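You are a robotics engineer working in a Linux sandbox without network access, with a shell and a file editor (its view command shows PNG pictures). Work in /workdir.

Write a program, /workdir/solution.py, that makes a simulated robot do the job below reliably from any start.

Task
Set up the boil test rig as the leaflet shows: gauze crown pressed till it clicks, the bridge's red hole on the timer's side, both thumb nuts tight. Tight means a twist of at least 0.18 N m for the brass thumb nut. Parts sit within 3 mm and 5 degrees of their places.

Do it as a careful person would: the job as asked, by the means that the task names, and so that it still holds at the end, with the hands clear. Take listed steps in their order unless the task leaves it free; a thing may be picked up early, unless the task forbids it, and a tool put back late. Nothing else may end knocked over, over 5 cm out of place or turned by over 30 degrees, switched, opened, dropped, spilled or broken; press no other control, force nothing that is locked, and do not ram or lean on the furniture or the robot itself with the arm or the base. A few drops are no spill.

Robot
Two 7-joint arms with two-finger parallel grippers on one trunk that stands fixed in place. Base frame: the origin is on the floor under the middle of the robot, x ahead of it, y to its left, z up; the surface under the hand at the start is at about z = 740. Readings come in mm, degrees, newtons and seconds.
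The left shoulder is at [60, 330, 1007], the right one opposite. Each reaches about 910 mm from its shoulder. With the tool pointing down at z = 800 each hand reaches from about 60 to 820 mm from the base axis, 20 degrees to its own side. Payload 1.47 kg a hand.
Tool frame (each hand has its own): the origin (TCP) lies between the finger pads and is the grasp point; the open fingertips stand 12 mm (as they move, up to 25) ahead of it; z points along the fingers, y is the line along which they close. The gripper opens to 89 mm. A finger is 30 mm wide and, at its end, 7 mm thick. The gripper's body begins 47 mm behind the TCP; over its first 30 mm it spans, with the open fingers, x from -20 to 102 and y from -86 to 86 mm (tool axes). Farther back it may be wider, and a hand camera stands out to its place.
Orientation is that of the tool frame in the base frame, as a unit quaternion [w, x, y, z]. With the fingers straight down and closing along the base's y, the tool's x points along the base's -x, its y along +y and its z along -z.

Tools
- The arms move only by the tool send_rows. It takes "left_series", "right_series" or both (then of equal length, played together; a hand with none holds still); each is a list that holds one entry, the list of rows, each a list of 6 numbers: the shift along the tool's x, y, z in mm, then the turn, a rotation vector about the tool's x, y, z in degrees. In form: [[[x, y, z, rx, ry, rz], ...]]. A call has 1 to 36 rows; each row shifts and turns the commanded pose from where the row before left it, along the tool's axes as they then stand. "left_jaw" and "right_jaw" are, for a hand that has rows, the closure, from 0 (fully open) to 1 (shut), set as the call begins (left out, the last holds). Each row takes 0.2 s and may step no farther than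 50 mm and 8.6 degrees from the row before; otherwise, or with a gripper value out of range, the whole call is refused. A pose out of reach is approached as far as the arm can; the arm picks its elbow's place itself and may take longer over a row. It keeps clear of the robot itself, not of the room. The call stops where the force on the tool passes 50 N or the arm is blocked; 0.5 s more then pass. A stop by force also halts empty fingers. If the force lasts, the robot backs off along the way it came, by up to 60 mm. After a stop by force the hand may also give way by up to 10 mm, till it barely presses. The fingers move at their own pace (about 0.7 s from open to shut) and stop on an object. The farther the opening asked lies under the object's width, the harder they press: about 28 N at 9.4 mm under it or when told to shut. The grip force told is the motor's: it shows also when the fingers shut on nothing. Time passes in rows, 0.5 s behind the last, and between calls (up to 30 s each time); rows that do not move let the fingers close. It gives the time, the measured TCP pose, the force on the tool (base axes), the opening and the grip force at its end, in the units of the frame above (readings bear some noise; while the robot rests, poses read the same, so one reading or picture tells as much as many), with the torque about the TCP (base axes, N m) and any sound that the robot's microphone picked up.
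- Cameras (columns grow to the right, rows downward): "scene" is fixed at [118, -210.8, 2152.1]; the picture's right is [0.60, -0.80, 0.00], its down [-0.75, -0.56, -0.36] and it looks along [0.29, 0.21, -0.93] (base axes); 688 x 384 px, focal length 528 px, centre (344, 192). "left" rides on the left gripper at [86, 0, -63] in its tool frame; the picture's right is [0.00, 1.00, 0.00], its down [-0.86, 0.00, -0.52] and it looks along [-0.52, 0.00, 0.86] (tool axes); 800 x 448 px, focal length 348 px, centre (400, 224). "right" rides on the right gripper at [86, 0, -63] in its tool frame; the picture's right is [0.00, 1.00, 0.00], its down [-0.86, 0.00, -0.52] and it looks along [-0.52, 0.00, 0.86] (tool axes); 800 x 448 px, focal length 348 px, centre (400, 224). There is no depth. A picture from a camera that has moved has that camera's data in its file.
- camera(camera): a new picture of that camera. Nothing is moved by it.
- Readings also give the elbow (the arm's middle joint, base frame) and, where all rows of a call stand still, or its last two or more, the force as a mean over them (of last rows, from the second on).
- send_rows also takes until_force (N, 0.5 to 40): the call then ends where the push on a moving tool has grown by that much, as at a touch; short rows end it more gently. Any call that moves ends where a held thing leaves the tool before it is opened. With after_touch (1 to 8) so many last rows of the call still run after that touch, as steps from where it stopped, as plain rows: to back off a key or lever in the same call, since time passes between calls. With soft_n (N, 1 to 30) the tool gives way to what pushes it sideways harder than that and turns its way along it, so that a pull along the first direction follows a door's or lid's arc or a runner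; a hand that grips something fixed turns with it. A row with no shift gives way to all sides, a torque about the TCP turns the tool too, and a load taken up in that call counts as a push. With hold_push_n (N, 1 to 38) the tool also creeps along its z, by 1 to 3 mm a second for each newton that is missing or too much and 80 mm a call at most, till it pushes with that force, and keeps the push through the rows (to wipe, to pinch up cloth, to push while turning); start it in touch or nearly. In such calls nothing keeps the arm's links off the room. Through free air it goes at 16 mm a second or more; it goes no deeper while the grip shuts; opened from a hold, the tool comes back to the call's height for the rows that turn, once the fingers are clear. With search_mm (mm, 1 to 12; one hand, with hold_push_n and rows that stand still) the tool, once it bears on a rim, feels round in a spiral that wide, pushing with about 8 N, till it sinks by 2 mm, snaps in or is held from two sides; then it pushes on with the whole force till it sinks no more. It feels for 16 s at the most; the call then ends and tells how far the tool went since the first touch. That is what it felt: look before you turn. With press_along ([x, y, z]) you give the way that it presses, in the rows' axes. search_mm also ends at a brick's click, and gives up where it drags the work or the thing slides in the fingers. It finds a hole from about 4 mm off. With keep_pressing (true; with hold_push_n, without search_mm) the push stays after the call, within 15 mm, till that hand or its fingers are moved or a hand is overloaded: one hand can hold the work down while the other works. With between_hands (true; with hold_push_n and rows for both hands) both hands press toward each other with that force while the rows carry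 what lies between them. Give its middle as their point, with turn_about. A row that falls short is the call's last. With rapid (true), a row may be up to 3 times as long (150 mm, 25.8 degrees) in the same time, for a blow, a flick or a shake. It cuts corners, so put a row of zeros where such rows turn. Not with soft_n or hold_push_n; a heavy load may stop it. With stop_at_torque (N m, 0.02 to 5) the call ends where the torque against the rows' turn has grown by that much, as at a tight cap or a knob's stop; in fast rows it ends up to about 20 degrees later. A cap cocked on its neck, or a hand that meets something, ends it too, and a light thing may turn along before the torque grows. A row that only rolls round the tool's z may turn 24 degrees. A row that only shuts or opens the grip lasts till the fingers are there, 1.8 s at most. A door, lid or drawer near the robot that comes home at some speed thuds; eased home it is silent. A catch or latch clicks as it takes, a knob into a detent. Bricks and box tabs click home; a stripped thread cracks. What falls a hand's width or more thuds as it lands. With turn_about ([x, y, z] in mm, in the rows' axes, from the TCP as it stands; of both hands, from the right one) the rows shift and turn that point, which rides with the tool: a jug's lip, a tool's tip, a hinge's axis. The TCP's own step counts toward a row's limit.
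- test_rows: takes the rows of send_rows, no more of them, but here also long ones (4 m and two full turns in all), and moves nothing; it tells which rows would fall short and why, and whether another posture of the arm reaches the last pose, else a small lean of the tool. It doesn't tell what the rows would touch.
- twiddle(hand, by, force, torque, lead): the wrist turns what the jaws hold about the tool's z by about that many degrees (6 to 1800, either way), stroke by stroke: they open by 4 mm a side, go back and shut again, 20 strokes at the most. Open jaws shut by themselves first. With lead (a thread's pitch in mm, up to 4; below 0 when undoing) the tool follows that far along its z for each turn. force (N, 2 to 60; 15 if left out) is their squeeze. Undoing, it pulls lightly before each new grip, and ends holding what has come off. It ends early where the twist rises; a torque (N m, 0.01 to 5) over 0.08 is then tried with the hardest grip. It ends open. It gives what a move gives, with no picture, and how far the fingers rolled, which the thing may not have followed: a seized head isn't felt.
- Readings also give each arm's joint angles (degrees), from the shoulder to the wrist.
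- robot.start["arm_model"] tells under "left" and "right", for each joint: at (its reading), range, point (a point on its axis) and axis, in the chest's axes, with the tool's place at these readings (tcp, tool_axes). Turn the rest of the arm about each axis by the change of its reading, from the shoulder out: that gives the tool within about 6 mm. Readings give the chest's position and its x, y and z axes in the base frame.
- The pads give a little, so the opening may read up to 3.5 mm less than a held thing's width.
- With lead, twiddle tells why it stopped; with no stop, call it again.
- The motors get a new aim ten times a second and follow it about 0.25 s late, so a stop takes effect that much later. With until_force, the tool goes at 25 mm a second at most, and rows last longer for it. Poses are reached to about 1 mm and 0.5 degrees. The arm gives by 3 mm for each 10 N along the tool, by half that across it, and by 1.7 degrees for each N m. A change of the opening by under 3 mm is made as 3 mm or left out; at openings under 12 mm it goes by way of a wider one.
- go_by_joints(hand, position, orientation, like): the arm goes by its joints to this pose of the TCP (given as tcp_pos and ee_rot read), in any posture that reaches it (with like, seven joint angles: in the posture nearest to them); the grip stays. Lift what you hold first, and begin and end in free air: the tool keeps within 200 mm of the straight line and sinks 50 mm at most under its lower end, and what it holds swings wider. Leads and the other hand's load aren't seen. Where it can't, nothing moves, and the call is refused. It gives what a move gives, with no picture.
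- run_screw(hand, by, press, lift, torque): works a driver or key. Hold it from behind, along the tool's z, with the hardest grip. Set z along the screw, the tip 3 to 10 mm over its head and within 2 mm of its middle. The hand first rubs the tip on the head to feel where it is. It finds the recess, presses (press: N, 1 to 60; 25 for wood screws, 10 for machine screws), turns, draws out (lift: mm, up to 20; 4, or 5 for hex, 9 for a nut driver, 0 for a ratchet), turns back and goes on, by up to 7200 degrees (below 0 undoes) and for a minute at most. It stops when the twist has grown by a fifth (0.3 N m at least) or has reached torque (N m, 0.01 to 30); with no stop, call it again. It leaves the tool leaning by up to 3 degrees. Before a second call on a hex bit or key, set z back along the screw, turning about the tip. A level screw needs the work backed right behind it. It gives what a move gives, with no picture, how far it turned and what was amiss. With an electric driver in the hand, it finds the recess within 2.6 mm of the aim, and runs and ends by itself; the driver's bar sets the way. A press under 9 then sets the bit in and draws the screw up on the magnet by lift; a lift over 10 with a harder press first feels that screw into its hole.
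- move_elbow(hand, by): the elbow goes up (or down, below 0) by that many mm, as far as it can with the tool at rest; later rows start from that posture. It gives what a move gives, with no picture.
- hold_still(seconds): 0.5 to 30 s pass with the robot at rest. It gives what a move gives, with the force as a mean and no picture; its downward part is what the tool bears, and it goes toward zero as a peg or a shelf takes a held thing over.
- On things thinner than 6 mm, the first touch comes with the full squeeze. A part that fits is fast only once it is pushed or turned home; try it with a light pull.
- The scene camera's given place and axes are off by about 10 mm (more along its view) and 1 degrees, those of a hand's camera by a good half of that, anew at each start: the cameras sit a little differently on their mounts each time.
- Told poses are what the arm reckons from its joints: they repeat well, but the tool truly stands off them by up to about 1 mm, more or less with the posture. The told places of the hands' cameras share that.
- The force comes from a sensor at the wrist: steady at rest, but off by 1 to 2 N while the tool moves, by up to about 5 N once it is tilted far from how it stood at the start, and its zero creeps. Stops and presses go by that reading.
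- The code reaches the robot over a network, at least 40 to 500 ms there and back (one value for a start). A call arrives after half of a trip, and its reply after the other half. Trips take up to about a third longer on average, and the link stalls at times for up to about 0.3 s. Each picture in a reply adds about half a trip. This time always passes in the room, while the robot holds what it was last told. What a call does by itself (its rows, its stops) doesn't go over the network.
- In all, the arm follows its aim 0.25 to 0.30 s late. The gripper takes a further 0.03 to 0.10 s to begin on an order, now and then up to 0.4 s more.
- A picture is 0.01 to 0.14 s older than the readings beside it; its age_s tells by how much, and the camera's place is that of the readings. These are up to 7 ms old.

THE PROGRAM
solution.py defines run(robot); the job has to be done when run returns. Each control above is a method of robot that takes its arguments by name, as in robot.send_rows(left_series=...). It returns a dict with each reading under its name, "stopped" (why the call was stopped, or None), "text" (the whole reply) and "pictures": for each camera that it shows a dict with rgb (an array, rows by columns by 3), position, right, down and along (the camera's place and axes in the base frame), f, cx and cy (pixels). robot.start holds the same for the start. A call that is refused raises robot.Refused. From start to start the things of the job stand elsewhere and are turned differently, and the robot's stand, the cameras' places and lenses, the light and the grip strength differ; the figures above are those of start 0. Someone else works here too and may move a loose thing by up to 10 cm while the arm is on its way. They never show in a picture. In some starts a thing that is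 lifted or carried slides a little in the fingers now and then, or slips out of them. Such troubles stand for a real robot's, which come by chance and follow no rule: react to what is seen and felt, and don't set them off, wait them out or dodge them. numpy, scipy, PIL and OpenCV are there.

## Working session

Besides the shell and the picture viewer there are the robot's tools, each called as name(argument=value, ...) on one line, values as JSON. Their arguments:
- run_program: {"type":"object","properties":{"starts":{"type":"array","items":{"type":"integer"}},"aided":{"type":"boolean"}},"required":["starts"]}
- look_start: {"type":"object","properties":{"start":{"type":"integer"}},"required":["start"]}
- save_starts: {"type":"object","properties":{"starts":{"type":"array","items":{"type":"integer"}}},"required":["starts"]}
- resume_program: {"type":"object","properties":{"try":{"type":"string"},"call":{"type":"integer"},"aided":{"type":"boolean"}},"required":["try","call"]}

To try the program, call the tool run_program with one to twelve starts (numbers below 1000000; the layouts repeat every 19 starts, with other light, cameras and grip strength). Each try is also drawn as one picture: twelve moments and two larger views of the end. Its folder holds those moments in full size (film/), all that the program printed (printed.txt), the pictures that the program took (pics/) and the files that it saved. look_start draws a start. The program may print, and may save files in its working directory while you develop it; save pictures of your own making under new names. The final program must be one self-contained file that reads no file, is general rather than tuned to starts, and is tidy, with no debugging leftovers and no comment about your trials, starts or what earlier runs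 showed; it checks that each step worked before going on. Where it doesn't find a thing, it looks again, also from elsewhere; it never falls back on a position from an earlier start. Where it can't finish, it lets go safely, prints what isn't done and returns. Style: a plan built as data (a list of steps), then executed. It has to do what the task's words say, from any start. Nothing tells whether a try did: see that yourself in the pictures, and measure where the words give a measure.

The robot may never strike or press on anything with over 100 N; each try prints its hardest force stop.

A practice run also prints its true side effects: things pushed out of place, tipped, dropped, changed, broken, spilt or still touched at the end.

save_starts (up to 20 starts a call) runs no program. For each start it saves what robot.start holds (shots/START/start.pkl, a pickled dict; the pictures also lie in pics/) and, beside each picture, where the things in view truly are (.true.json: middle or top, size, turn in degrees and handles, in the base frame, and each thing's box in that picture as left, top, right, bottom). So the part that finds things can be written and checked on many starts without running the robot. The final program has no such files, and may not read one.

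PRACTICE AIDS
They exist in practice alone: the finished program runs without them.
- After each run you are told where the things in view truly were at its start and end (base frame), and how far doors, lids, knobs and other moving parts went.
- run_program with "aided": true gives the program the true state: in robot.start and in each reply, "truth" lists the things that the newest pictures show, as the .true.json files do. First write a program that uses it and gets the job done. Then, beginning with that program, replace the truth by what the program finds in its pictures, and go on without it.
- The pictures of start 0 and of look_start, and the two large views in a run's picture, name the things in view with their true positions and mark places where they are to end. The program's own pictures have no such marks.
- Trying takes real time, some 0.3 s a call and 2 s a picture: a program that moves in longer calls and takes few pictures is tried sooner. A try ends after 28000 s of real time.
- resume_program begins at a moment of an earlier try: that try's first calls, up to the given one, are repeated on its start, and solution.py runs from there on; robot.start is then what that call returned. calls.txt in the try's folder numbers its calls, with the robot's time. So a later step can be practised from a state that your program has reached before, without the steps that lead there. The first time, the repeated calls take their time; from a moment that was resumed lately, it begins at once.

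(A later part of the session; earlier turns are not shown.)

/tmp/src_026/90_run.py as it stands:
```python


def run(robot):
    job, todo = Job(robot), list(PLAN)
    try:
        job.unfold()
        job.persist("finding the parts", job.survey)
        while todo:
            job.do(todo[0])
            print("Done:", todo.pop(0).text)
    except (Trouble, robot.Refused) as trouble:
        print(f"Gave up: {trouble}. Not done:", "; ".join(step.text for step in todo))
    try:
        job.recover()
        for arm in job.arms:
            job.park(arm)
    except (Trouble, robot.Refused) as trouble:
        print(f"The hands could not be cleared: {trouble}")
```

```bash
cd /workdir; cat src/60_job.py src/90_run.py
```

```text
# ---------------------------------------------------------------- the job

@dataclass(frozen=True)
class Step:
    text: str
    part: str
    seat: tuple          # x, y, z and yaw of the part in the rig's frame
    host: str            # the thing by which the seat is found
    entry: float         # how far above its seat the part first meets something
    drop: float = 0.0    # how far above its seat it may be let go
    finish: str = ""     # what makes it fast

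    @property
    def pose(self):
        return pose(spin(Z, self.seat[3]), self.seat[:3])


PLAN = [
    Step("heat pad in the inner ring", "pad", (0, 0, 0, 0), "plate", 3.4),
    Step("burner cup on the pad", "cup", (0, 0, 8, 0), "pad", 4),
    Step("wick in the cup", "wick", (0, 0, 11.3, 0), "cup", 13, drop=2.2),
    Step("gauze crown clicked onto the cup", "crown", (0, 0, 19.5, 0), "cup", 11, drop=2, finish="press"),
    Step("mesh stand round the burner", "stand", (0, 0, 0, 0), "plate", 36),
    Step("pot on the stand", "pot", (0, 0, 56.3, 0), "stand", 6),
    Step("lid on the pot", "lid", (0, 0, 108.6, 0), "pot", 6),
    Step("far windscreen in the groove", "screen", (0, 0, 0, 0), "plate", 6.2),
    Step("near windscreen in the groove", "screen", (0, 0, 0, 180), "plate", 6.2),
    Step("left post in its socket", "post", (0, SOCKET_Y, 0, 0), "plate", 28, drop=2),
    Step("right post in its socket", "post", (0, -SOCKET_Y, 0, 0), "plate", 28, drop=2),
    Step("bridge on the posts, red hole on the timer's side", "bridge", (0, 0, 140, 0), "plate", 18, drop=1),
    Step("left thumb nut tight", "nut", (0, SOCKET_Y, 150, 0), "bridge", 8, drop=7, finish="tighten"),
    Step("right thumb nut tight", "nut", (0, -SOCKET_Y, 150, 0), "bridge", 8, drop=7, finish="tighten"),
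    Step("blue thermometer in the blue hole", "blue", (0, 0, 74, 0), "bridge", 78, drop=6),
    Step("red thermometer in the red hole", "red", (0, RED_Y, 52, 0), "bridge", 100, drop=6),
    Step("timer in its frame", "timer", (*FRAME_AT, 0, 0), "plate", 5, drop=1),
]
TOLERANCE = (2.7, 3.8)     # mm and degrees; the task allows a little more
TRIES, REPEATS = 12, 6     # attempts at one step, and steps that may be done over in all
HOVER = 22.0               # how far above its entry a part is measured for the last time
TOUCH, PUSH = 3.0, 9.0     # forces in N: for feeling, and for a part that binds on its way in
EASY, DETOUR = 9.0, 3.0    # the cost above which laying a part down on the way is weighed, and what that adds
SOFT = ("wick",)           # things that change their shape in the grip
SLENDER = ("post",)        # things that hang plumb, and whose outline tells their distance poorly
NUT_TWIST, NUT_LEAD, STROKE = .26, 1.25, 150    # N m, mm a turn, degrees
# Sideways offsets for a part that does not go in; more of them along the camera's view, where it measures worse.
NUDGES = ((0, 0), (0, 0), (1.7, 0), (-1.7, 0), (0, 1.4), (0, -1.4), (3.6, 0), (-3.6, 0))
# How a thing may slide between the fingers, in the tool frame.
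SLIDES = np.array([shift((x, 0, z)) @ swing(spin(Y, turn), 18 * Z)
                   for x, z, turn in product(range(-12, 13, 2), range(-6, 17, 2), range(-30, 31, 3))])


@dataclass
class Move:
    """One carry: a hand takes a thing at one tool pose and lets it go at another."""
    cost: float
    arm: Arm
    thing: Thing
    width: float
    take: np.ndarray
    leave: np.ndarray
    seats: bool


def rise_of(thing):
    """How far a thing has to go straight up before it is free."""
    if thing.name in THERMOMETERS and thing.pose[2, 2] > .9:
        return 60.0 if thing.pose[2, 3] < 30 else 165 - thing.pose[2, 3]
    return 45.0 if thing.name in ("post", "stand") else 30.0


def nearest_alike(name, seat, T):
    """Of the poses in which a thing fills a seat, the one nearest to T."""
    if RESTS[name][1]:
        return min(seat @ turns_of(name), key=lambda U: apart(U, T)[1])
    return pose(turn_onto(T[:3, 2], seat[:3, 2]) @ T[:3, :3], seat[:3, 3])


def sits(thing, step, above=0.0, slack=1):
    """Whether a thing is in its seat, or up to so far above it, within so many times the tolerance."""
    seat = nearest_alike(thing.name, step.pose, thing.pose)
    off = thing.middle - middles_of(thing.shape, seat)
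    off[2] -= np.clip(off[2], 0, above)
    return np.linalg.norm(off) < slack * TOLERANCE[0] and apart(seat, thing.pose)[1] < slack * TOLERANCE[1]


def wound_back(arm, tool, step):
    """A tool pose turned about a stud so that the arm has the most room for a stroke from there."""
    tools = swing(spin(Z, np.arange(0, 360, 15)), step.seat[:3]) @ tool
    strains = np.minimum(arm.strain(tools), 10)
    costs = arm.strain(shift(30 * Z) @ tools) + sum(np.roll(strains, k) for k in range(STROKE // 15 + 1))
    return tools[costs.argmin()]


class Job(Bench):
    @property
    def todo(self):
        return [step for step in PLAN if all(thing.step is not step for thing in self.things)]

    def notice(self, thing, views):
        """Heeds each part that is missing from views of another: it may be in the way now, or have left its seat."""
        covered = [other.step.host for other in self.things if other.step]
        for other in self.things:
            if other.loose and not other.lost and 0 < np.linalg.norm((other.middle - thing.middle)[:2]) < 260:
                if self.missing(other, views):
                    self.locate(other)
            elif other.step and other.name not in covered and self.missing(other, views):
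                if self.missing(other, self.look_round(self.arm_for(other), other, 3)):
                    other.step = None
                    raise Trouble(f"the {other.name} has left its seat")

    def options(self, thing, T, rise):
        """For each hand, the costs and tool poses of the grips on a thing at T."""
        obstacles = self.obstacles(thing)
        return [handling(arm, thing.name, T, GRIPS[thing.name], obstacles, rise) for arm in self.arms]

    def link(self, thing, here, there, seats):
        """The best carry between two sets of options."""
        grips = GRIPS[thing.name]
        costs = np.array([a[0] + b[0] for a, b in zip(here, there)]) + grips.costs + (grips.snags if seats else 0)
        hand, k = np.unravel_index(costs.argmin(), costs.shape)
        return Move(costs[hand, k], self.arms[hand], thing, grips.widths[k], here[hand][1][k], there[hand][1][k], seats)

    def ends(self, thing, step):
        return (self.options(thing, thing.pose, rise_of(thing)),
                self.options(thing, shift(step.drop * Z) @ step.pose, step.entry + HOVER))

    def stages(self, thing):
        """Poses in which a thing can be laid down: on the freest spot of each third of the board, turned every way."""
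        shape, spots, poses = thing.shape, np.c_[spots_in(*BOARD, 20), np.zeros(16 * 38)], []
        others = cKDTree(self.obstacles(thing)[:, :2])
        lying = -90 if thing.name == "screen" and thing.pose[2, 0] > .7 else 90
        tilts = (90,) if thing.name in THERMOMETERS else (0, lying) if thing.pose[2, 2] < .5 else (0,)
        for tilt in tilts:
            for R in spin(Z, np.arange(0, 360 if tilt else RESTS[thing.name][1] or 1, 45)) @ spin(Y, tilt):
                laid = settle(shape, pose(R, spots - R @ shape.middle))
                hull = shape.hull @ R.T + laid[:, None, :3, 3]
                room = np.minimum(others.query(hull[..., :2])[0], 20 + 2 * np.minimum(
                    hull[..., :2] - BOARD[0], BOARD[1] - hull[..., :2]).min(-1)).min(1)
                merit = np.where((room > 25) & (ground(hull) == BOARD_Z).all(1), np.minimum(room, 70), -np.inf)
                merit -= np.linalg.norm(spots - thing.middle, axis=1) / 40
                for third in (spots[:, 1] < -130, np.abs(spots[:, 1]) < 130, spots[:, 1] > 130):
                    k = np.flatnonzero(third)[merit[third].argmax()]
                    poses += [laid[k]] * bool(np.isfinite(merit[k]))
        return poses

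    def plan(self, thing, step):
        """The next carry: into the seat, or to a free spot from which other grips get it there."""
        here, there = self.ends(thing, step)
        best = self.link(thing, here, there, True)
        stages = [self.options(thing, T, 30) for T in self.stages(thing)] if best.cost > EASY else []
        rests = [self.link(thing, stage, there, True).cost for stage in stages]
        hops = np.array([[self.link(thing, a, b, False).cost + DETOUR for b in stages] for a in stages])
        for _ in range(3):
            rests = [min(rest, *(hop + rests)) for rest, hop in zip(rests, hops)]
        for stage, rest in zip(stages, rests):
            first = self.link(thing, here, stage, False)
            first.cost += DETOUR + rest
            best = min(best, first, key=lambda move: move.cost)
        if not np.isfinite(best.cost):
            raise Trouble(f"no hand can get at the {thing.name}")
        return best

    def take(self, move):
        """Grips a thing where a last look shows it."""
        arm, thing, scene = move.arm, move.thing, self.scene(move.thing)
        wide, planned = opening(move.take, move.width, self.obstacles(thing)), inverse(move.take) @ thing.pose
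        before = move.take @ shift(-APPROACH * Z)
        self.travel(arm, before, wide)
        views = [arm.view()]
        seen = fit(thing.shape, thing.pose, views, scene, (4, 3, 2, 1.5), (1, 1, .1, .03, .03, .03))
        if support(thing.shape, seen, views, scene)[0] < .25 or apart(seen, thing.pose)[0] > 3.5:
            raise Trouble(f"the {thing.name} does not show where it was")
        take = seen @ inverse(planned)
        arm.send(line(arm.tool, take @ shift(-APPROACH * .8 * Z), 5) + line(take @ shift(-APPROACH * .8 * Z), take, 5), until_force=5)
        if apart(arm.tool, take)[0] < 3:
            arm.grip(move.width - 10)
        if not arm.gripping or not -(13 if thing.name in SOFT else 7) < arm.width - move.width < 4:
            arm.grip(wide)
            arm.move(before)
            raise Trouble(f"the fingers did not get round the {thing.name}")
        found = inverse(arm.tool) @ seen
        arm.load, arm.hold = thing, shift((found - planned)[:3, 3] * (1, 0, 1)) @ planned
        self.inspect(arm, fresh=True)

    def lift(self, move):
        arm, down = move.arm, move.arm.tool
        if arm.move(shift(rise_of(move.thing) * Z) @ down, 5, until_force=12) and arm.gripping:
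            arm.move(down, 5, until_force=TOUCH)
            self.release(arm, move.width)
            raise Trouble(f"the {move.thing.name} did not come up")
        self.inspect(arm)

    def nudge(self, arm, step):
        """Slides the load to the middle of its seat and presses it down; lifted, it might take its host along."""
        tool = self.aim(arm, step.pose)
        height = (arm.tool @ arm.hold)[2, 3] - step.seat[2]
        arm.move(shift(height * Z) @ tool, .5, until_force=TOUCH)
        arm.move(shift(-(max(height, 0) + 3.5) * Z) @ arm.tool, 2, until_force=PUSH)

    def inspect(self, arm, fresh=False):
        """Measures how the load sits in the hand, just after it is gripped or when it may have slid."""
        view, shape = arm.view(), arm.load.shape
        views, scene = [view.within(arm.tool)], [(s, inverse(arm.tool) @ T) for s, T in self.scene(arm.load)]
        search, slid = Search(arm.load.name, views), SLIDES @ arm.hold

        def refit(T, slack):
            return fit(shape, T, views, scene, (4, 3, 2, 1.5), slack, pivot=18 * Z)

        def stray(poses):
            change = np.array(poses) - arm.hold
            return np.linalg.norm(change[:, :3, :3] @ shape.hull[:24].T + change[:, :3, 3:], axis=1).mean(1)

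        if not arm.gripping:
            raise Trouble(f"the {arm.load.name} slipped out of the fingers")
        if arm.load.name in SOFT:
            return view
        holds, trust = [refit(arm.hold, (.7, .2, .2, .4, .5, .7)) if fresh else arm.hold], .1
        if arm.load.name in SLENDER:
            holds, trust = [refit(arm.hold, (.1, .3, 3, .4, .03, .7))], .3
        sunk = shift(np.outer((0, 3, 6, 9), -arm.tool[2, :3] * (1, 0, 1))) @ arm.hold
        likely = search.leaders(slid, search.rate(slid, 1) - stray(slid) / 150, 4, 4)
        holds += [refit(T, (2, .2, 2, .4, 3, .7)) for T in (*sunk, *likely)]
        holds.insert(2, fit(shape, arm.hold, views, scene, (8, 5, 3, 2, 1.5), (2, .5, 2, 2, 3, 3), pivot=18 * Z))
        shares, counts = np.transpose([support(shape, T, views, scene) for T in holds])
        shares *= np.sqrt(np.minimum(counts / (counts[0] + 1), 1))
        favour = np.pad((trust, .05, .01), (0, len(holds) - 3)) - .7 * stray(holds) / (counts[0] + 10)
        arm.hold = holds[np.argmax(shares + favour)]
        if shares.max() < .15 and counts[0] > 25:
            raise Trouble(f"the {arm.load.name} is not in the hand as it should be")
        return view

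    def aim(self, arm, seat):
        """The tool pose that puts the load in a seat."""
        tool = nearest_alike(arm.load.name, seat, arm.tool @ arm.hold) @ inverse(arm.hold)
        boxes = approaching(arm.width + min(SPREADS)) + [[2.5], [-2.5]]
        free = np.min(clearance(tool[None], boxes, self.obstacles(arm.load), 8.0)) > 0
        if not free or apart(tool, arm.tool)[1] > 35 or not np.isfinite(arm.strain(tool[None])[0]):
            raise Trouble(f"the {arm.load.name} has slid too far in the fingers")
        return tool

    def seat_of(self, step, view, arm):
        """A step's seat, from where its host shows in a view."""
        host = next(thing for thing in self.things if thing.name == step.host)
        scene = self.scene(host, arm.load) + ([(arm.load.shape, arm.tool @ arm.hold)] if arm.load else [])
        seen = fit(host.shape, host.pose, [view], scene, (3, 2, 1.5), (.3, .3, .01, .003, .003, .05))
        x, y, z = step.seat[:3]
        return pose(step.pose[:3, :3], (*(seen[:2, 3] + seen[:2, :2] @ (x, y)), z))

    def lower(self, arm, tool, entry):
        """Lowers the load straight onto a tool pose till it touches; tells how far above that it stopped."""
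        top = shift((entry + 4) * Z) @ tool
        arm.send(line(arm.tool, top, 5) + line(top, shift(-3.5 * Z) @ tool, 3), until_force=TOUCH)
        if not arm.gripping:
            raise Trouble(f"the {arm.load.name} slipped out of the fingers")
        return arm.tool[2, 3] - tool[2, 3]

    def release(self, arm, width):
        thing = arm.load
        thing.pose, arm.load = arm.tool @ arm.hold, None
        arm.grip(opening(arm.tool, width, self.obstacles(thing)))
        arm.move(arm.tool @ shift(-APPROACH * Z), 10)

    def lay(self, arm, tool, width):
        """Lays the load down on a free spot."""
        self.travel(arm, shift(35 * Z) @ tool)
        self.lower(arm, shift(-6 * Z) @ tool, 30)
        self.release(arm, width)

    def bring(self, arm, step, hover):
        """Carries the load to just over its seat. Where the way down is narrow, it is measured again before."""
        def shaft(foot):
            return np.array([arm.nearest(shift(height * Z) @ foot, LEAN, 0) for height in range(0, 160, 5)])

        tools = shaft(hover)
        top = np.argmax(np.where(np.isfinite(arm.strain(tools)), np.minimum(self.room(arm, tools), ROOMY - 2), 0))
        self.travel(arm, tools[top])
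        if top:
            self.inspect(arm)
            tools = shaft(shift((step.entry + HOVER) * Z) @ self.aim(arm, step.pose))
            if arm.send(line(arm.tool, tools[top], 5) + list(tools[top - 1::-1]), until_force=TOUCH + 1):
                raise Trouble(f"the {step.part} met something on its way down")

    def insert(self, move, step):
        """Feels the load into its seat; if it stops high, lifts it, measures again and tries a little aside."""
        arm, hover, home = move.arm, shift((step.entry + HOVER) * Z), step.drop + 2.2
        screws = step.finish == "tighten"
        self.bring(arm, step, hover @ (wound_back(arm, move.leave, step) if screws else move.leave))
        weight = arm.weigh() if screws else 0
        for along, across in NUDGES:
            seat = self.seat_of(step, self.inspect(arm), arm)
            side = unit(arm.tool[:3, 1] * (1, 1, 0))
            tool = shift(along * np.cross(side, Z) + across * side) @ self.aim(arm, seat)
            height = self.lower(arm, tool, step.entry)
            if home < height < .9 * step.entry - 1:
                arm.move(shift(-3.5 * Z) @ tool, 3, until_force=PUSH)
                height = arm.tool[2, 3] - tool[2, 3]
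            if height < home and (not screws or self.catch(arm, weight)):
                return
            arm.move(hover @ tool, 10)
        raise Trouble(f"the {step.part} does not go into its seat")

    def catch(self, arm, weight):
        """Turns a nut onto its stud under a light push. The thread holds if the post then hangs on the nut."""
        tools = swing(spin(Z, -np.linspace(0, STROKE, 21)), (arm.tool @ arm.hold)[:3, 3]) @ arm.tool
        count = np.cumprod(np.isfinite(arm.strain(shift(6 * Z) @ tools[1:]))).sum()
        arm.send(list(tools[:count + 1]), hold_push_n=TOUCH, press_along=(-arm.tool[2, :3]).tolist())
        down = arm.tool
        holds = arm.move(shift(6 * Z) @ down, 2, until_force=4) or arm.weigh() > weight + .45
        arm.move(shift(-3 * Z) @ down, 2, until_force=PUSH)
        return bool(holds)

    def over(self, thing, step, width):
        """Brings an empty hand over a part in its seat; gives the arm and the tool pose for gripping it."""
        there = self.options(thing, step.pose, 25)
        move = self.link(thing, there, there, True)
        if not np.isfinite(move.cost):
            raise Trouble(f"no hand can get at the {thing.name}")
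        self.travel(move.arm, move.take @ shift(-25 * Z), width)
        return move.arm, move.take

    def press(self, thing, step):
        """Presses on the crown's rim with both fingertips, harder and harder, till it clicks."""
        width = 36
        arm, tool = self.over(thing, step, width)
        R = turn_onto(tool[:3, 2], -Z) @ tool[:3, :3]
        top = pose(R, (*thing.pose[:2, 3], step.seat[2] + 16 + finger_reach(width)))
        arm.move(shift(12 * Z) @ top)
        arm.move(shift(-2 * Z) @ top, 2, until_force=TOUCH)
        for force in (14, 20, 27, 36):
            if not arm.clicked:
                arm.send([arm.tool] * 8, hold_push_n=force)
        thing.clicked = arm.clicked
        arm.move(shift(APPROACH * Z) @ top, 10)
        if not thing.clicked:
            raise Trouble("the crown did not click")

    def tighten(self, thing, step):
        """Runs a nut down, a few strokes at a time so that the hand stays over it; then presses its post home again."""
        width, tight = 46, False
        arm, tool = self.over(thing, step, width)
        thing.pose = self.seat_of(step, arm.view(), arm)
        tool = thing.pose @ inverse(step.pose) @ tool
        for _ in range(14):
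            if tight or arm.move(tool, 5, until_force=PUSH):
                break
            arm.reply = arm.robot.twiddle(hand=arm.hand, by=240, torque=NUT_TWIST, lead=NUT_LEAD)
            tight = "torque" in (arm.reply["stopped"] or "")
            if arm.width < width - 6:
                arm.grip(width)
        arm.move(tool @ shift(-25 * Z), 10)
        if not tight:
            raise Trouble("the nut does not get tight")
        arm.grip(14)
        arm.move(tool @ shift(-5 * Z), 2, until_force=PUSH)
        arm.move(tool @ shift(-APPROACH * Z), 10)

    def check(self, arm, thing, step):
        """Looks from two sides whether a part shows in its seat, and in no other pose better."""
        search = Search(thing.name, self.look_round(arm, thing, 2), self.scene(thing))
        seat = nearest_alike(thing.name, step.pose, thing.pose)
        poses = fit(thing.shape, seat, search.views, search.scene, (4, 3, 2, 1.5), (.6, .6)), search.near(thing.pose, False)[0]
        shares = [support(thing.shape, T, search.views, search.scene)[0] for T in poses]
        thing.pose = poses[int(shares[1] > shares[0] + (.015 if RESTS[thing.name][1] else .09))]
        self.notice(thing, search.views)
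        if max(shares) < .36 or not sits(thing, step):
            raise Trouble(f"the {thing.name} does not show in its seat")

    def recover(self):
        """Empties the hands after a trouble: what is still held is laid down, what fell is looked for below."""
        for arm in self.arms:
            thing = arm.load
            if thing and arm.gripping:
                grip, obstacles = Grips(inverse(arm.hold)[None], np.array([arm.width]), 0, 0), self.obstacles(thing)
                ways = [handling(arm, thing.name, T, grip, obstacles, 30) for T in self.stages(thing)]
                cost, tool = min(((costs[0], tools[0]) for costs, tools in ways), key=lambda way: way[0], default=(np.inf, None))
                if not np.isfinite(cost):
                    tool = self.anywhere(arm)
                self.lay(arm, tool, arm.width)
            elif thing:
                thing.pose, arm.load = settle(thing.shape, arm.tool @ arm.hold), None

    def anywhere(self, arm):
        """The tool pose that lays the load down as it is held, on the nearest free spot."""
        held, thing = arm.tool @ arm.hold, arm.load
        spots = np.c_[spots_in(*BOARD, 30), np.zeros(11 * 25)]
        laid = settle(thing.shape, shift(spots - middles_of(thing.shape, held)) @ held)
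        tools = laid @ inverse(arm.hold)
        free = cKDTree(self.obstacles(thing)[:, :2]).query(spots[:, :2])[0]
        return tools[np.argmax(np.minimum(free, 120) - 10 * arm.strain(tools) - 200 * (ground(spots) != BOARD_Z))]

    def attempt(self, thing, step):
        """One try at a step. Tells whether it is done; the part may have been shifted to a better place instead."""
        arm = self.arm_for(thing)
        if not thing.clicked:
            views = self.locate(thing)
            if not views:
                raise Trouble(f"the {thing.name} is not to be found")
            self.notice(thing, views)
            above = step.drop * bool(step.finish)
            if not sits(thing, step, above):
                move = self.plan(thing, step)
                arm, thing.nudged = move.arm, move.seats and not thing.nudged and sits(thing, step, above, 2)
                self.take(move)
                if thing.nudged:
                    self.nudge(arm, step)
                else:
                    self.lift(move)
                    if not move.seats:
                        self.lay(arm, move.leave, move.width)
                        return False
                    self.insert(move, step)
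                self.release(arm, move.width)
                thing.clicked = arm.clicked and step.finish == "press"
            if step.finish and not thing.clicked:
                getattr(self, step.finish)(thing, step)
        self.check(arm, thing, step)
        thing.step = step
        print("Done:", step.text)
        return True

    def persist(self, text, attempt):
        """Repeats an attempt till it tells that it is done; after many troubles, everything is looked at anew."""
        troubles = 0
        for _ in range(TRIES):
            try:
                self.recover()
                if troubles == 3 and self.things:
                    troubles = 0
                    self.review()
                if attempt():
                    return
            except (Trouble, self.arms[0].robot.Refused) as trouble:
                troubles += 1
                print(f"{text}: {trouble}")
        raise Trouble("it failed too often")

    def do(self, step):
        """Works at a step, with the handiest part, till it is done or an earlier one has to be done again."""
        def effort(thing):
            return 0 if sits(thing, step, step.entry, 3) else self.link(thing, *self.ends(thing, step), True).cost

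        thing = min((thing for thing in self.things if thing.name == step.part and thing.loose), key=effort)
        self.persist(step.text, lambda: step is not self.todo[0] or self.attempt(thing, step))


def run(robot):
    job = Job(robot)
    try:
        job.unfold()
        job.persist("finding the parts", job.survey)
        for _ in range(len(PLAN) + REPEATS):
            if job.todo:
                job.do(job.todo[0])
    except (Trouble, robot.Refused) as trouble:
        print("Gave up:", trouble)
    if job.todo:
        print("Not done:", "; ".join(step.text for step in job.todo))
    try:
        job.recover()
        for arm in job.arms:
            job.park(arm)
    except (Trouble, robot.Refused) as trouble:
        print("The hands could not be cleared:", trouble)
```

```bash
cd /workdir; cat src/40_arm.py src/45_grips.py
```

```text
# ---------------------------------------------------------------- arms

DOWN = np.diag([-1.0, 1.0, -1.0])    # fingers straight down, the camera on the robot's side
OPEN, LENS, GAZE = 88.9, np.array([86.0, 0, -63]), unit(np.array([-.52, 0, .86]))
APPROACH = 40.0                      # how far the hand comes and leaves along its fingers
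PLATE_HEIGHT = 762.0                 # a first guess, till a hand has touched the plate
JOINT_LIMITS = np.array([(-80, -80, -30, 37, -110, 12, -168), (85, 100, 30, 160, 110, 160, 168)], float)


class Trouble(Exception):
    """A step did not go as planned; it is tried again from what is then seen."""


def facing(yaw, pitch=0.0):
    return spin(Z, yaw) @ spin(Y, -np.asarray(pitch, float)) @ DOWN


def line(A, B, gap):
    """Poses from A to B, without A, no farther apart than a row may step."""
    distance, turn = apart(A, B)
    count = int(max(distance / gap, turn / 7.5)) + 1
    return [blend(A, B, (k + 1) / count) for k in range(count)]


def corners(*poses):
    """Straight stretches from pose to pose, each with a pause at its end so that the corner is not cut."""
    return [T for A, B in zip(poses, poses[1:]) if max(apart(A, B)) > 3 for T in (*line(A, B, 30), B)]


class Arm:
    """One arm with its hand and camera. Poses are given in the rig's frame."""

    def __init__(self, robot, hand):
        self.robot, self.hand, self.side = robot, hand, 1 if hand == "left" else -1
        self.reply, self.rig = robot.start, shift(PLATE_HEIGHT * Z)
        self.camera = Camera(robot.start["pictures"][hand], self.rig @ self.tool)
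        self.load = self.hold = None    # the thing in the hand, and its pose in the tool frame
        self.clicked = False            # whether a click was heard since the hand came to its work
        model = robot.start["arm_model"][hand]
        chest = pose(np.transpose(robot.start["chest axes"]), robot.start["chest position"])
        self.zero, self.pivots = np.array(model["at"]), carry(chest, model["point"])
        self.axes = unit(np.array(model["axis"]) @ chest[:3, :3].T)
        self.tip = chest @ pose(Rotation.from_matrix(np.transpose(model["tool_axes"])).as_matrix(), model["tcp"])

    def reading(self, name):
        return np.array(self.reply[f"{self.hand}_{name}"])

    @property
    def tool(self):
        R = Rotation.from_quat(np.roll(self.reading("ee_rot"), -1)).as_matrix()
        return inverse(self.rig) @ pose(R, self.reading("tcp_pos"))

    @property
    def width(self):
        return float(self.reading("grip_width"))

    @property
    def gripping(self):
        return self.reading("grasp_force") > .5 and self.width > 1.5

    @property
    def twisted(self):
        """Whether the upper arm has rolled away from the posture with the elbow up."""
        return abs(self.reading("joint angles")[2]) > JOINT_LIMITS[1, 2]

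    @property
    def overstretched(self):
        """Whether the elbow has gone through straight, from where rows do not bring it back."""
        return self.reading("joint angles")[3] < 24

    def forward(self, joints):
        """Tool poses for rows of joint angles, with a point on each joint's axis and its direction."""
        T, pivots, axes = np.tile(inverse(self.rig), (len(joints), 1, 1)), [], []
        for pivot, axis, angles in zip(self.pivots, self.axes, (joints - self.zero).T):
            pivots.append(T[:, :3, :3] @ pivot + T[:, :3, 3])
            axes.append(T[:, :3, :3] @ axis)
            T = T @ swing(spin(axis, angles), pivot)
        return T @ self.tip, np.stack(pivots, 1), np.stack(axes, 1)

    def solve(self, goals, rounds=14):
        """Joint angles with the elbow up that come closest to the goals, and how far they fall short."""
        reach, turn = (self.rig @ goals)[:, :2, 3] - self.pivots[0, :2], -(self.rig @ goals)[:, :2, 0]
        bearing, yaw = (self.side * np.degrees(np.arctan2(v[:, 1], v[:, 0])) for v in (reach, turn))
        joints = np.tile([0.0, 25, 0, 95, 0, 70, 0], (len(goals), 1))
        joints[:, 0], joints[:, 6] = -bearing, (yaw - bearing) % 360 - 180
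        for _ in range(rounds):
            T, pivots, axes = self.forward(joints)
            twist = Rotation.from_matrix(goals[:, :3, :3] @ T[:, :3, :3].swapaxes(1, 2)).as_rotvec()
            error = np.c_[goals[:, :3, 3] - T[:, :3, 3], 200 * twist]
            J = np.dstack([np.cross(axes, T[:, None, :3, 3] - pivots), 200 * axes])
            J[:, 2] = 0
            J[:, 3] *= (joints[:, 3:4] > JOINT_LIMITS[0, 3]) | ((J[:, 3] * error).sum(1, keepdims=True) > 0)
            step = np.degrees(np.linalg.solve(J @ J.swapaxes(1, 2) + 60 * np.eye(7), J @ error[..., None])[..., 0])
            joints += step / np.maximum(1, np.abs(step).max(1, keepdims=True) / 35)
            joints[:, 6] = (joints[:, 6] + 180) % 360 - 180
            joints[:, :6] = np.clip(joints[:, :6], *JOINT_LIMITS[:, :6])
        return joints, np.linalg.norm(error, axis=1)

    def nearest(self, goal, lean=0, limit=300):
        """The goal, leaned outward and then drawn towards the shoulder, as far as needed for the arm to reach it."""
        inward = unit((carry(inverse(self.rig), self.pivots[1]) - goal[:3, 3]) * (1, 1, 0))
        leaned = swing(spin(np.cross(Z, inward), np.arange(lean + 1)), goal[:3, 3]) @ goal
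        goals = np.vstack([leaned, shift(np.multiply.outer(np.arange(0, limit, 6), inward)) @ leaned[-1]])
        return goals[np.argmax(self.solve(goals, 20)[1] < .5)]

    def strain(self, goals):
        """A cost of each goal that grows towards the joints' limits and the other arm; infinite out of reach."""
        if not len(goals):
            return np.zeros(0)
        joints, short = self.solve(goals)
        room = np.minimum(joints - JOINT_LIMITS[0], JOINT_LIMITS[1] - joints)
        across = np.maximum(-self.side * (self.rig @ goals)[:, 1, 3], 0)
        costs = 3 * np.exp(-np.abs(room[:, 3:]) / 10).sum(1) + (across / 140) ** 2
        return np.where((short < .5) & (room[:, 6] > 0) & (across < 280), costs, np.inf)

    def send(self, poses, width=None, **options):
        """Sends the tool through poses that are a row apart, keeping them in reach. Tells why it stopped, if it did."""
        if width is not None:
            options[f"{self.hand}_jaw"] = float(np.clip(1 - width / OPEN, 0, 1))
        poses = [self.nearest(T, limit=36) if short > .5 else T for T, short in zip(poses, self.solve(np.array(poses), 20)[1])]
        for first in range(0, len(poses), 36):
            chain = np.array([self.tool, *poses[first:first + 36]])
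            steps = inverse(chain[:-1]) @ chain[1:]
            rows = np.c_[steps[:, :3, 3], turn_of(steps[:, :3, :3])].round(3)
            self.reply = self.robot.send_rows(**{f"{self.hand}_series": [rows.tolist()]}, **options)
            self.clicked |= "heard: snap" in self.reply["text"] or "heard: click" in self.reply["text"]
            if self.reply["stopped"]:
                break
        return self.reply["stopped"]

    def move(self, goal, gap=25, **options):
        return self.send(line(self.tool, goal, gap), **options)

    def grip(self, width):
        """Sets the fingers, and waits till they are there or have shut on something."""
        self.send([self.tool], width)
        for _ in range(2):
            if self.width < width - 2.5 or (self.width > width + 2.5 and not self.gripping):
                self.send([self.tool] * 2)

    def weigh(self):
        """The force that pulls the tool down at rest."""
        self.reply = self.robot.hold_still(seconds=1.5)
        return -self.reading("contact_force")[2]

    def fold(self, goal):
        """Goes by the joints into the posture with the elbow up, from whichever the arm is in."""
        T = self.rig @ goal
        self.reply = self.robot.go_by_joints(
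            hand=self.hand, position=T[:3, 3].tolist(), like=self.solve(goal[None], 40)[0][0].tolist(),
            orientation=np.roll(Rotation.from_matrix(T[:3, :3]).as_quat(), 1).tolist())

    def view(self):
        picture = self.robot.camera(camera=self.hand)["pictures"][self.hand]
        return View(picture, self.camera, self.tool, self.width)

    def reframe(self, T, views):
        """Takes a pose as the rig's frame from now on; gives the views in it."""
        self.rig = self.rig @ T
        return [view.within(T) for view in views]


# ---------------------------------------------------------------- grips

SPREADS = (13, 10, 8, 6)    # how much wider than a thing the fingers may open round it


@dataclass
class Grips:
    """Ways to hold a thing: tool poses in its frame, its width there, and costs for any use and for seating it."""
    poses: np.ndarray
    widths: np.ndarray
    costs: np.ndarray
    snags: np.ndarray


SLIGHT = (0, 4, -4, 8, -8, 14, -14, 22, -22, 32, -32, 45, -45)
ALL_ROUND = (*SLIGHT, 180, *(sign * pitch for pitch in range(60, 180, 15) for sign in (1, -1)))


def pinches(width, band, depths, places=((0, 0, 0),), pitches=ALL_ROUND, slides=(0,), snag=lambda pitch: 0):
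    """Grips on a band of heights, at places (x, y, yaw); the fingertips reach so deep into the band."""
    rows = []
    for (x, y, yaw), pitch, depth, slide in product(places, pitches, depths, slides):
        R = facing(yaw, pitch)
        z = band[1] - depth / 2 if abs(pitch) <= 90 else band[0] + depth / 2
        tcp = (x, y, z) + R @ (slide, 0, max(depth / 2, 6 * abs(R[2, 0])) - finger_reach(width))
        if not slide or abs(R[2, 0]) > .3:
            rows.append((pose(R, tcp), width, .5 * depths.index(depth) + abs(slide) / 12, snag(pitch)))
    return rows


def round_about(yaws, radius=0.0):
    """Places round an axis, where the fingers close along the radius; the camera on either side."""
    return [(*(radius * spin(Z, yaw)[:2, 0]), yaw + turn) for yaw in yaws for turn in (90, -90)]


def thermometer_grips(length):
    """Across the dial, best so that the camera sees the tip; only for shifting it, by the stem or the dial's faces."""
    rows = pinches(34, (length - 12, length), (11,), slides=(0, 8, -8), snag=lambda pitch: 9 * (-70 < pitch < -15))
    for back, pitch, side in product((34, 48, 62), (80, 92, 120, 135), (1, -1)):
        R = facing(0, side * pitch)
        rows.append((pose(R, (length - back) * Z + (3.8 - finger_reach(4)) * R[:, 2]), 4, 1.5, np.inf))
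    for side, slide in product((1, -1), (0, 7, -7)):
        R = np.c_[side * Y, side * Z, X]
        rows.append((pose(R, (-7.5 - finger_reach(12), slide, length - 6)), 12, 1 + abs(slide) / 12, np.inf))
    return rows


def grips_on(name, rows):
    """A grip is better near the thing's middle, and for seating when that lies beyond the fingers in the picture."""
    poses, widths, costs, snags = (np.array(column, float) for column in zip(*rows))
    middles = middles_of(SHAPES[name], inverse(poses))
    pads = (poses @ shift(20 * Z))[:, :3, 3]
    levers = np.linalg.norm((pads - SHAPES[name].middle)[:, :2], axis=1)
    return Grips(poses, widths, costs + levers / 40, snags + np.maximum(middles[:, 0] - 10, 0) / 20)


GRIPS = {name: grips_on(name, rows) for name, rows in {
    "pad": pinches(57.8, (0, 12), (6.5, 5), slides=(0, 10, -10)),
    "cup": pinches(52.4, (3, 16.3), (10, 8.5), slides=(0, 10, -10)),
    "wick": pinches(43, (0, 22), (9.4, 7.9), slides=(0, 8, -8)),
    "crown": pinches(52.6, (0, 16), (11, 8), slides=(0, 10, -10)),
    "stand": pinches(73, (0, 63), (28, 17), round_about(range(0, 91, 15))),
    "pot": pinches(62.6, (0, 58.4), (20, 13), round_about(range(45, 136, 15))),
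    "lid": pinches(17, (9, 24.2), (12, 9), pitches=SLIGHT),
    "screen": pinches(3, (0, 84), (16, 11, 8), round_about(range(-70, 71, 20), 58.7)),
    "post": pinches(13.8, (0, 140), (34, 22)),
    "bridge": pinches(29.8, (0, 9.8), (7.5, 6), list(product((0,), (22, -22, 40, -40, 58, -58), (90, -90))), SLIGHT),
    "nut": pinches(29.6, (5.9, 15), (9, 7), pitches=(2, -2, 6, -6, *ALL_ROUND), snag=lambda pitch: (pitch / 6) ** 2),
    "blue": thermometer_grips(94),
    "red": thermometer_grips(116),
    "timer": pinches(29.6, (0, 18), (11, 8), round_about([0]), slides=(0, 9, -9))
             + pinches(43.6, (0, 18), (11, 8), round_about([90]), slides=(0, 9, -9)),
}.items()}


def clearance(tools, boxes, points, far):
    """How far the boxes of a hand keep from the points (up to far), and from the ground, at each tool pose."""
    corners = np.array([list(product(*box.T)) for box in boxes]).reshape(-1, 3)
    world = corners @ tools[:, :3, :3].swapaxes(1, 2) + tools[:, None, :3, 3]
    points = points[((points > world.min((0, 1)) - far) & (points < world.max((0, 1)) + far)).all(1)]
    origin, cell = corners.min(0) - far - 16, 8.0
    near = np.zeros(((corners.max(0) + far + 24 - origin) // cell).astype(int), bool)
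    for lo, hi in ((boxes + [[-far], [far]] - origin) // cell).astype(int):
        near[lo[0]:hi[0] + 1, lo[1]:hi[1] + 1, lo[2]:hi[2] + 1] = True
    back, gaps = inverse(tools @ shift(origin)).astype(np.float32), np.full(len(tools), far)
    points, boxes = points.T.astype(np.float32), (boxes - origin).astype(np.float32)
    for part in np.array_split(np.arange(len(tools)), len(tools) * points.shape[1] // 100000 + 1):
        local = back[part, :3, :3] @ points + back[part, :3, 3:]
        cells = (np.clip(local[:, k] / cell, 0, size - 1).astype(np.int32) for k, size in enumerate(near.shape))
        owner, index = np.nonzero(near[tuple(cells)])
        np.minimum.at(gaps, part[owner], outside_boxes(local[owner, :, index], boxes).min(0))
    return gaps, (world[..., 2] - ground(world)).min(1)


def approaching(width):
    """The room that the hand takes when it comes along its fingers."""
    return gripper_boxes(min(width, OPEN)) - [APPROACH * Z, 0 * Z]


def opening(tool, width, obstacles):
    """The opening round a thing that leaves the most room both inside and outside the fingers."""
    def margin(spread):
        outside = clearance(np.array([tool, shift(4 * Z) @ tool]), approaching(width + spread), obstacles, 8.0)[0]
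        return min(spread / 2, outside.mean() + spread / 100)
    return min(width + max(SPREADS, key=margin), OPEN)


def turns_of(name):
    """Turns about its z that leave a thing as it is."""
    return pose(spin(Z, np.arange(0, 360, RESTS[name][1] or 15)))


def handling(arm, name, T, grips, obstacles, rise):
    """What each grip costs on a thing at T that has to rise or sink there, and the best tool pose for it."""
    tools = T @ turns_of(name) @ grips.poses[:, None]
    lean = angle(tools[..., :3, 2], -Z)
    costs = np.where(lean < 66, (lean / 30) ** 2, np.inf)
    for lift in (0, rise):
        alive = np.isfinite(costs)
        costs[alive] += arm.strain(shift(lift * Z) @ tools[alive]) / 2
    own = carry(T, SHAPES[name].skin[::len(SHAPES[name].skin) // 500 + 1])
    for width in np.unique(grips.widths):
        shut, opened = gripper_boxes(width), approaching(width + min(SPREADS))
        tests = ((opened, obstacles, 0), (shut[2:], own, 0), (opened, own, 0), (shut, obstacles, 0),
                 (shut, obstacles, min(rise, 40) / 2), (shut, obstacles, min(rise, 40)))
        for boxes, points, lift in tests:
            alive = np.isfinite(costs) & (grips.widths == width)[:, None]
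            if alive.any():
                gap, height = clearance(shift(lift * Z) @ tools[alive], boxes, points, 8.0)
                tight = (points is obstacles) * ((1 - gap / 8) ** 2 + np.exp(-height / 2))
                costs[alive] += np.where(np.minimum(gap, height) > .8, tight, np.inf)
    return costs.min(1), tools[np.arange(len(tools)), costs.argmin(1)]
```

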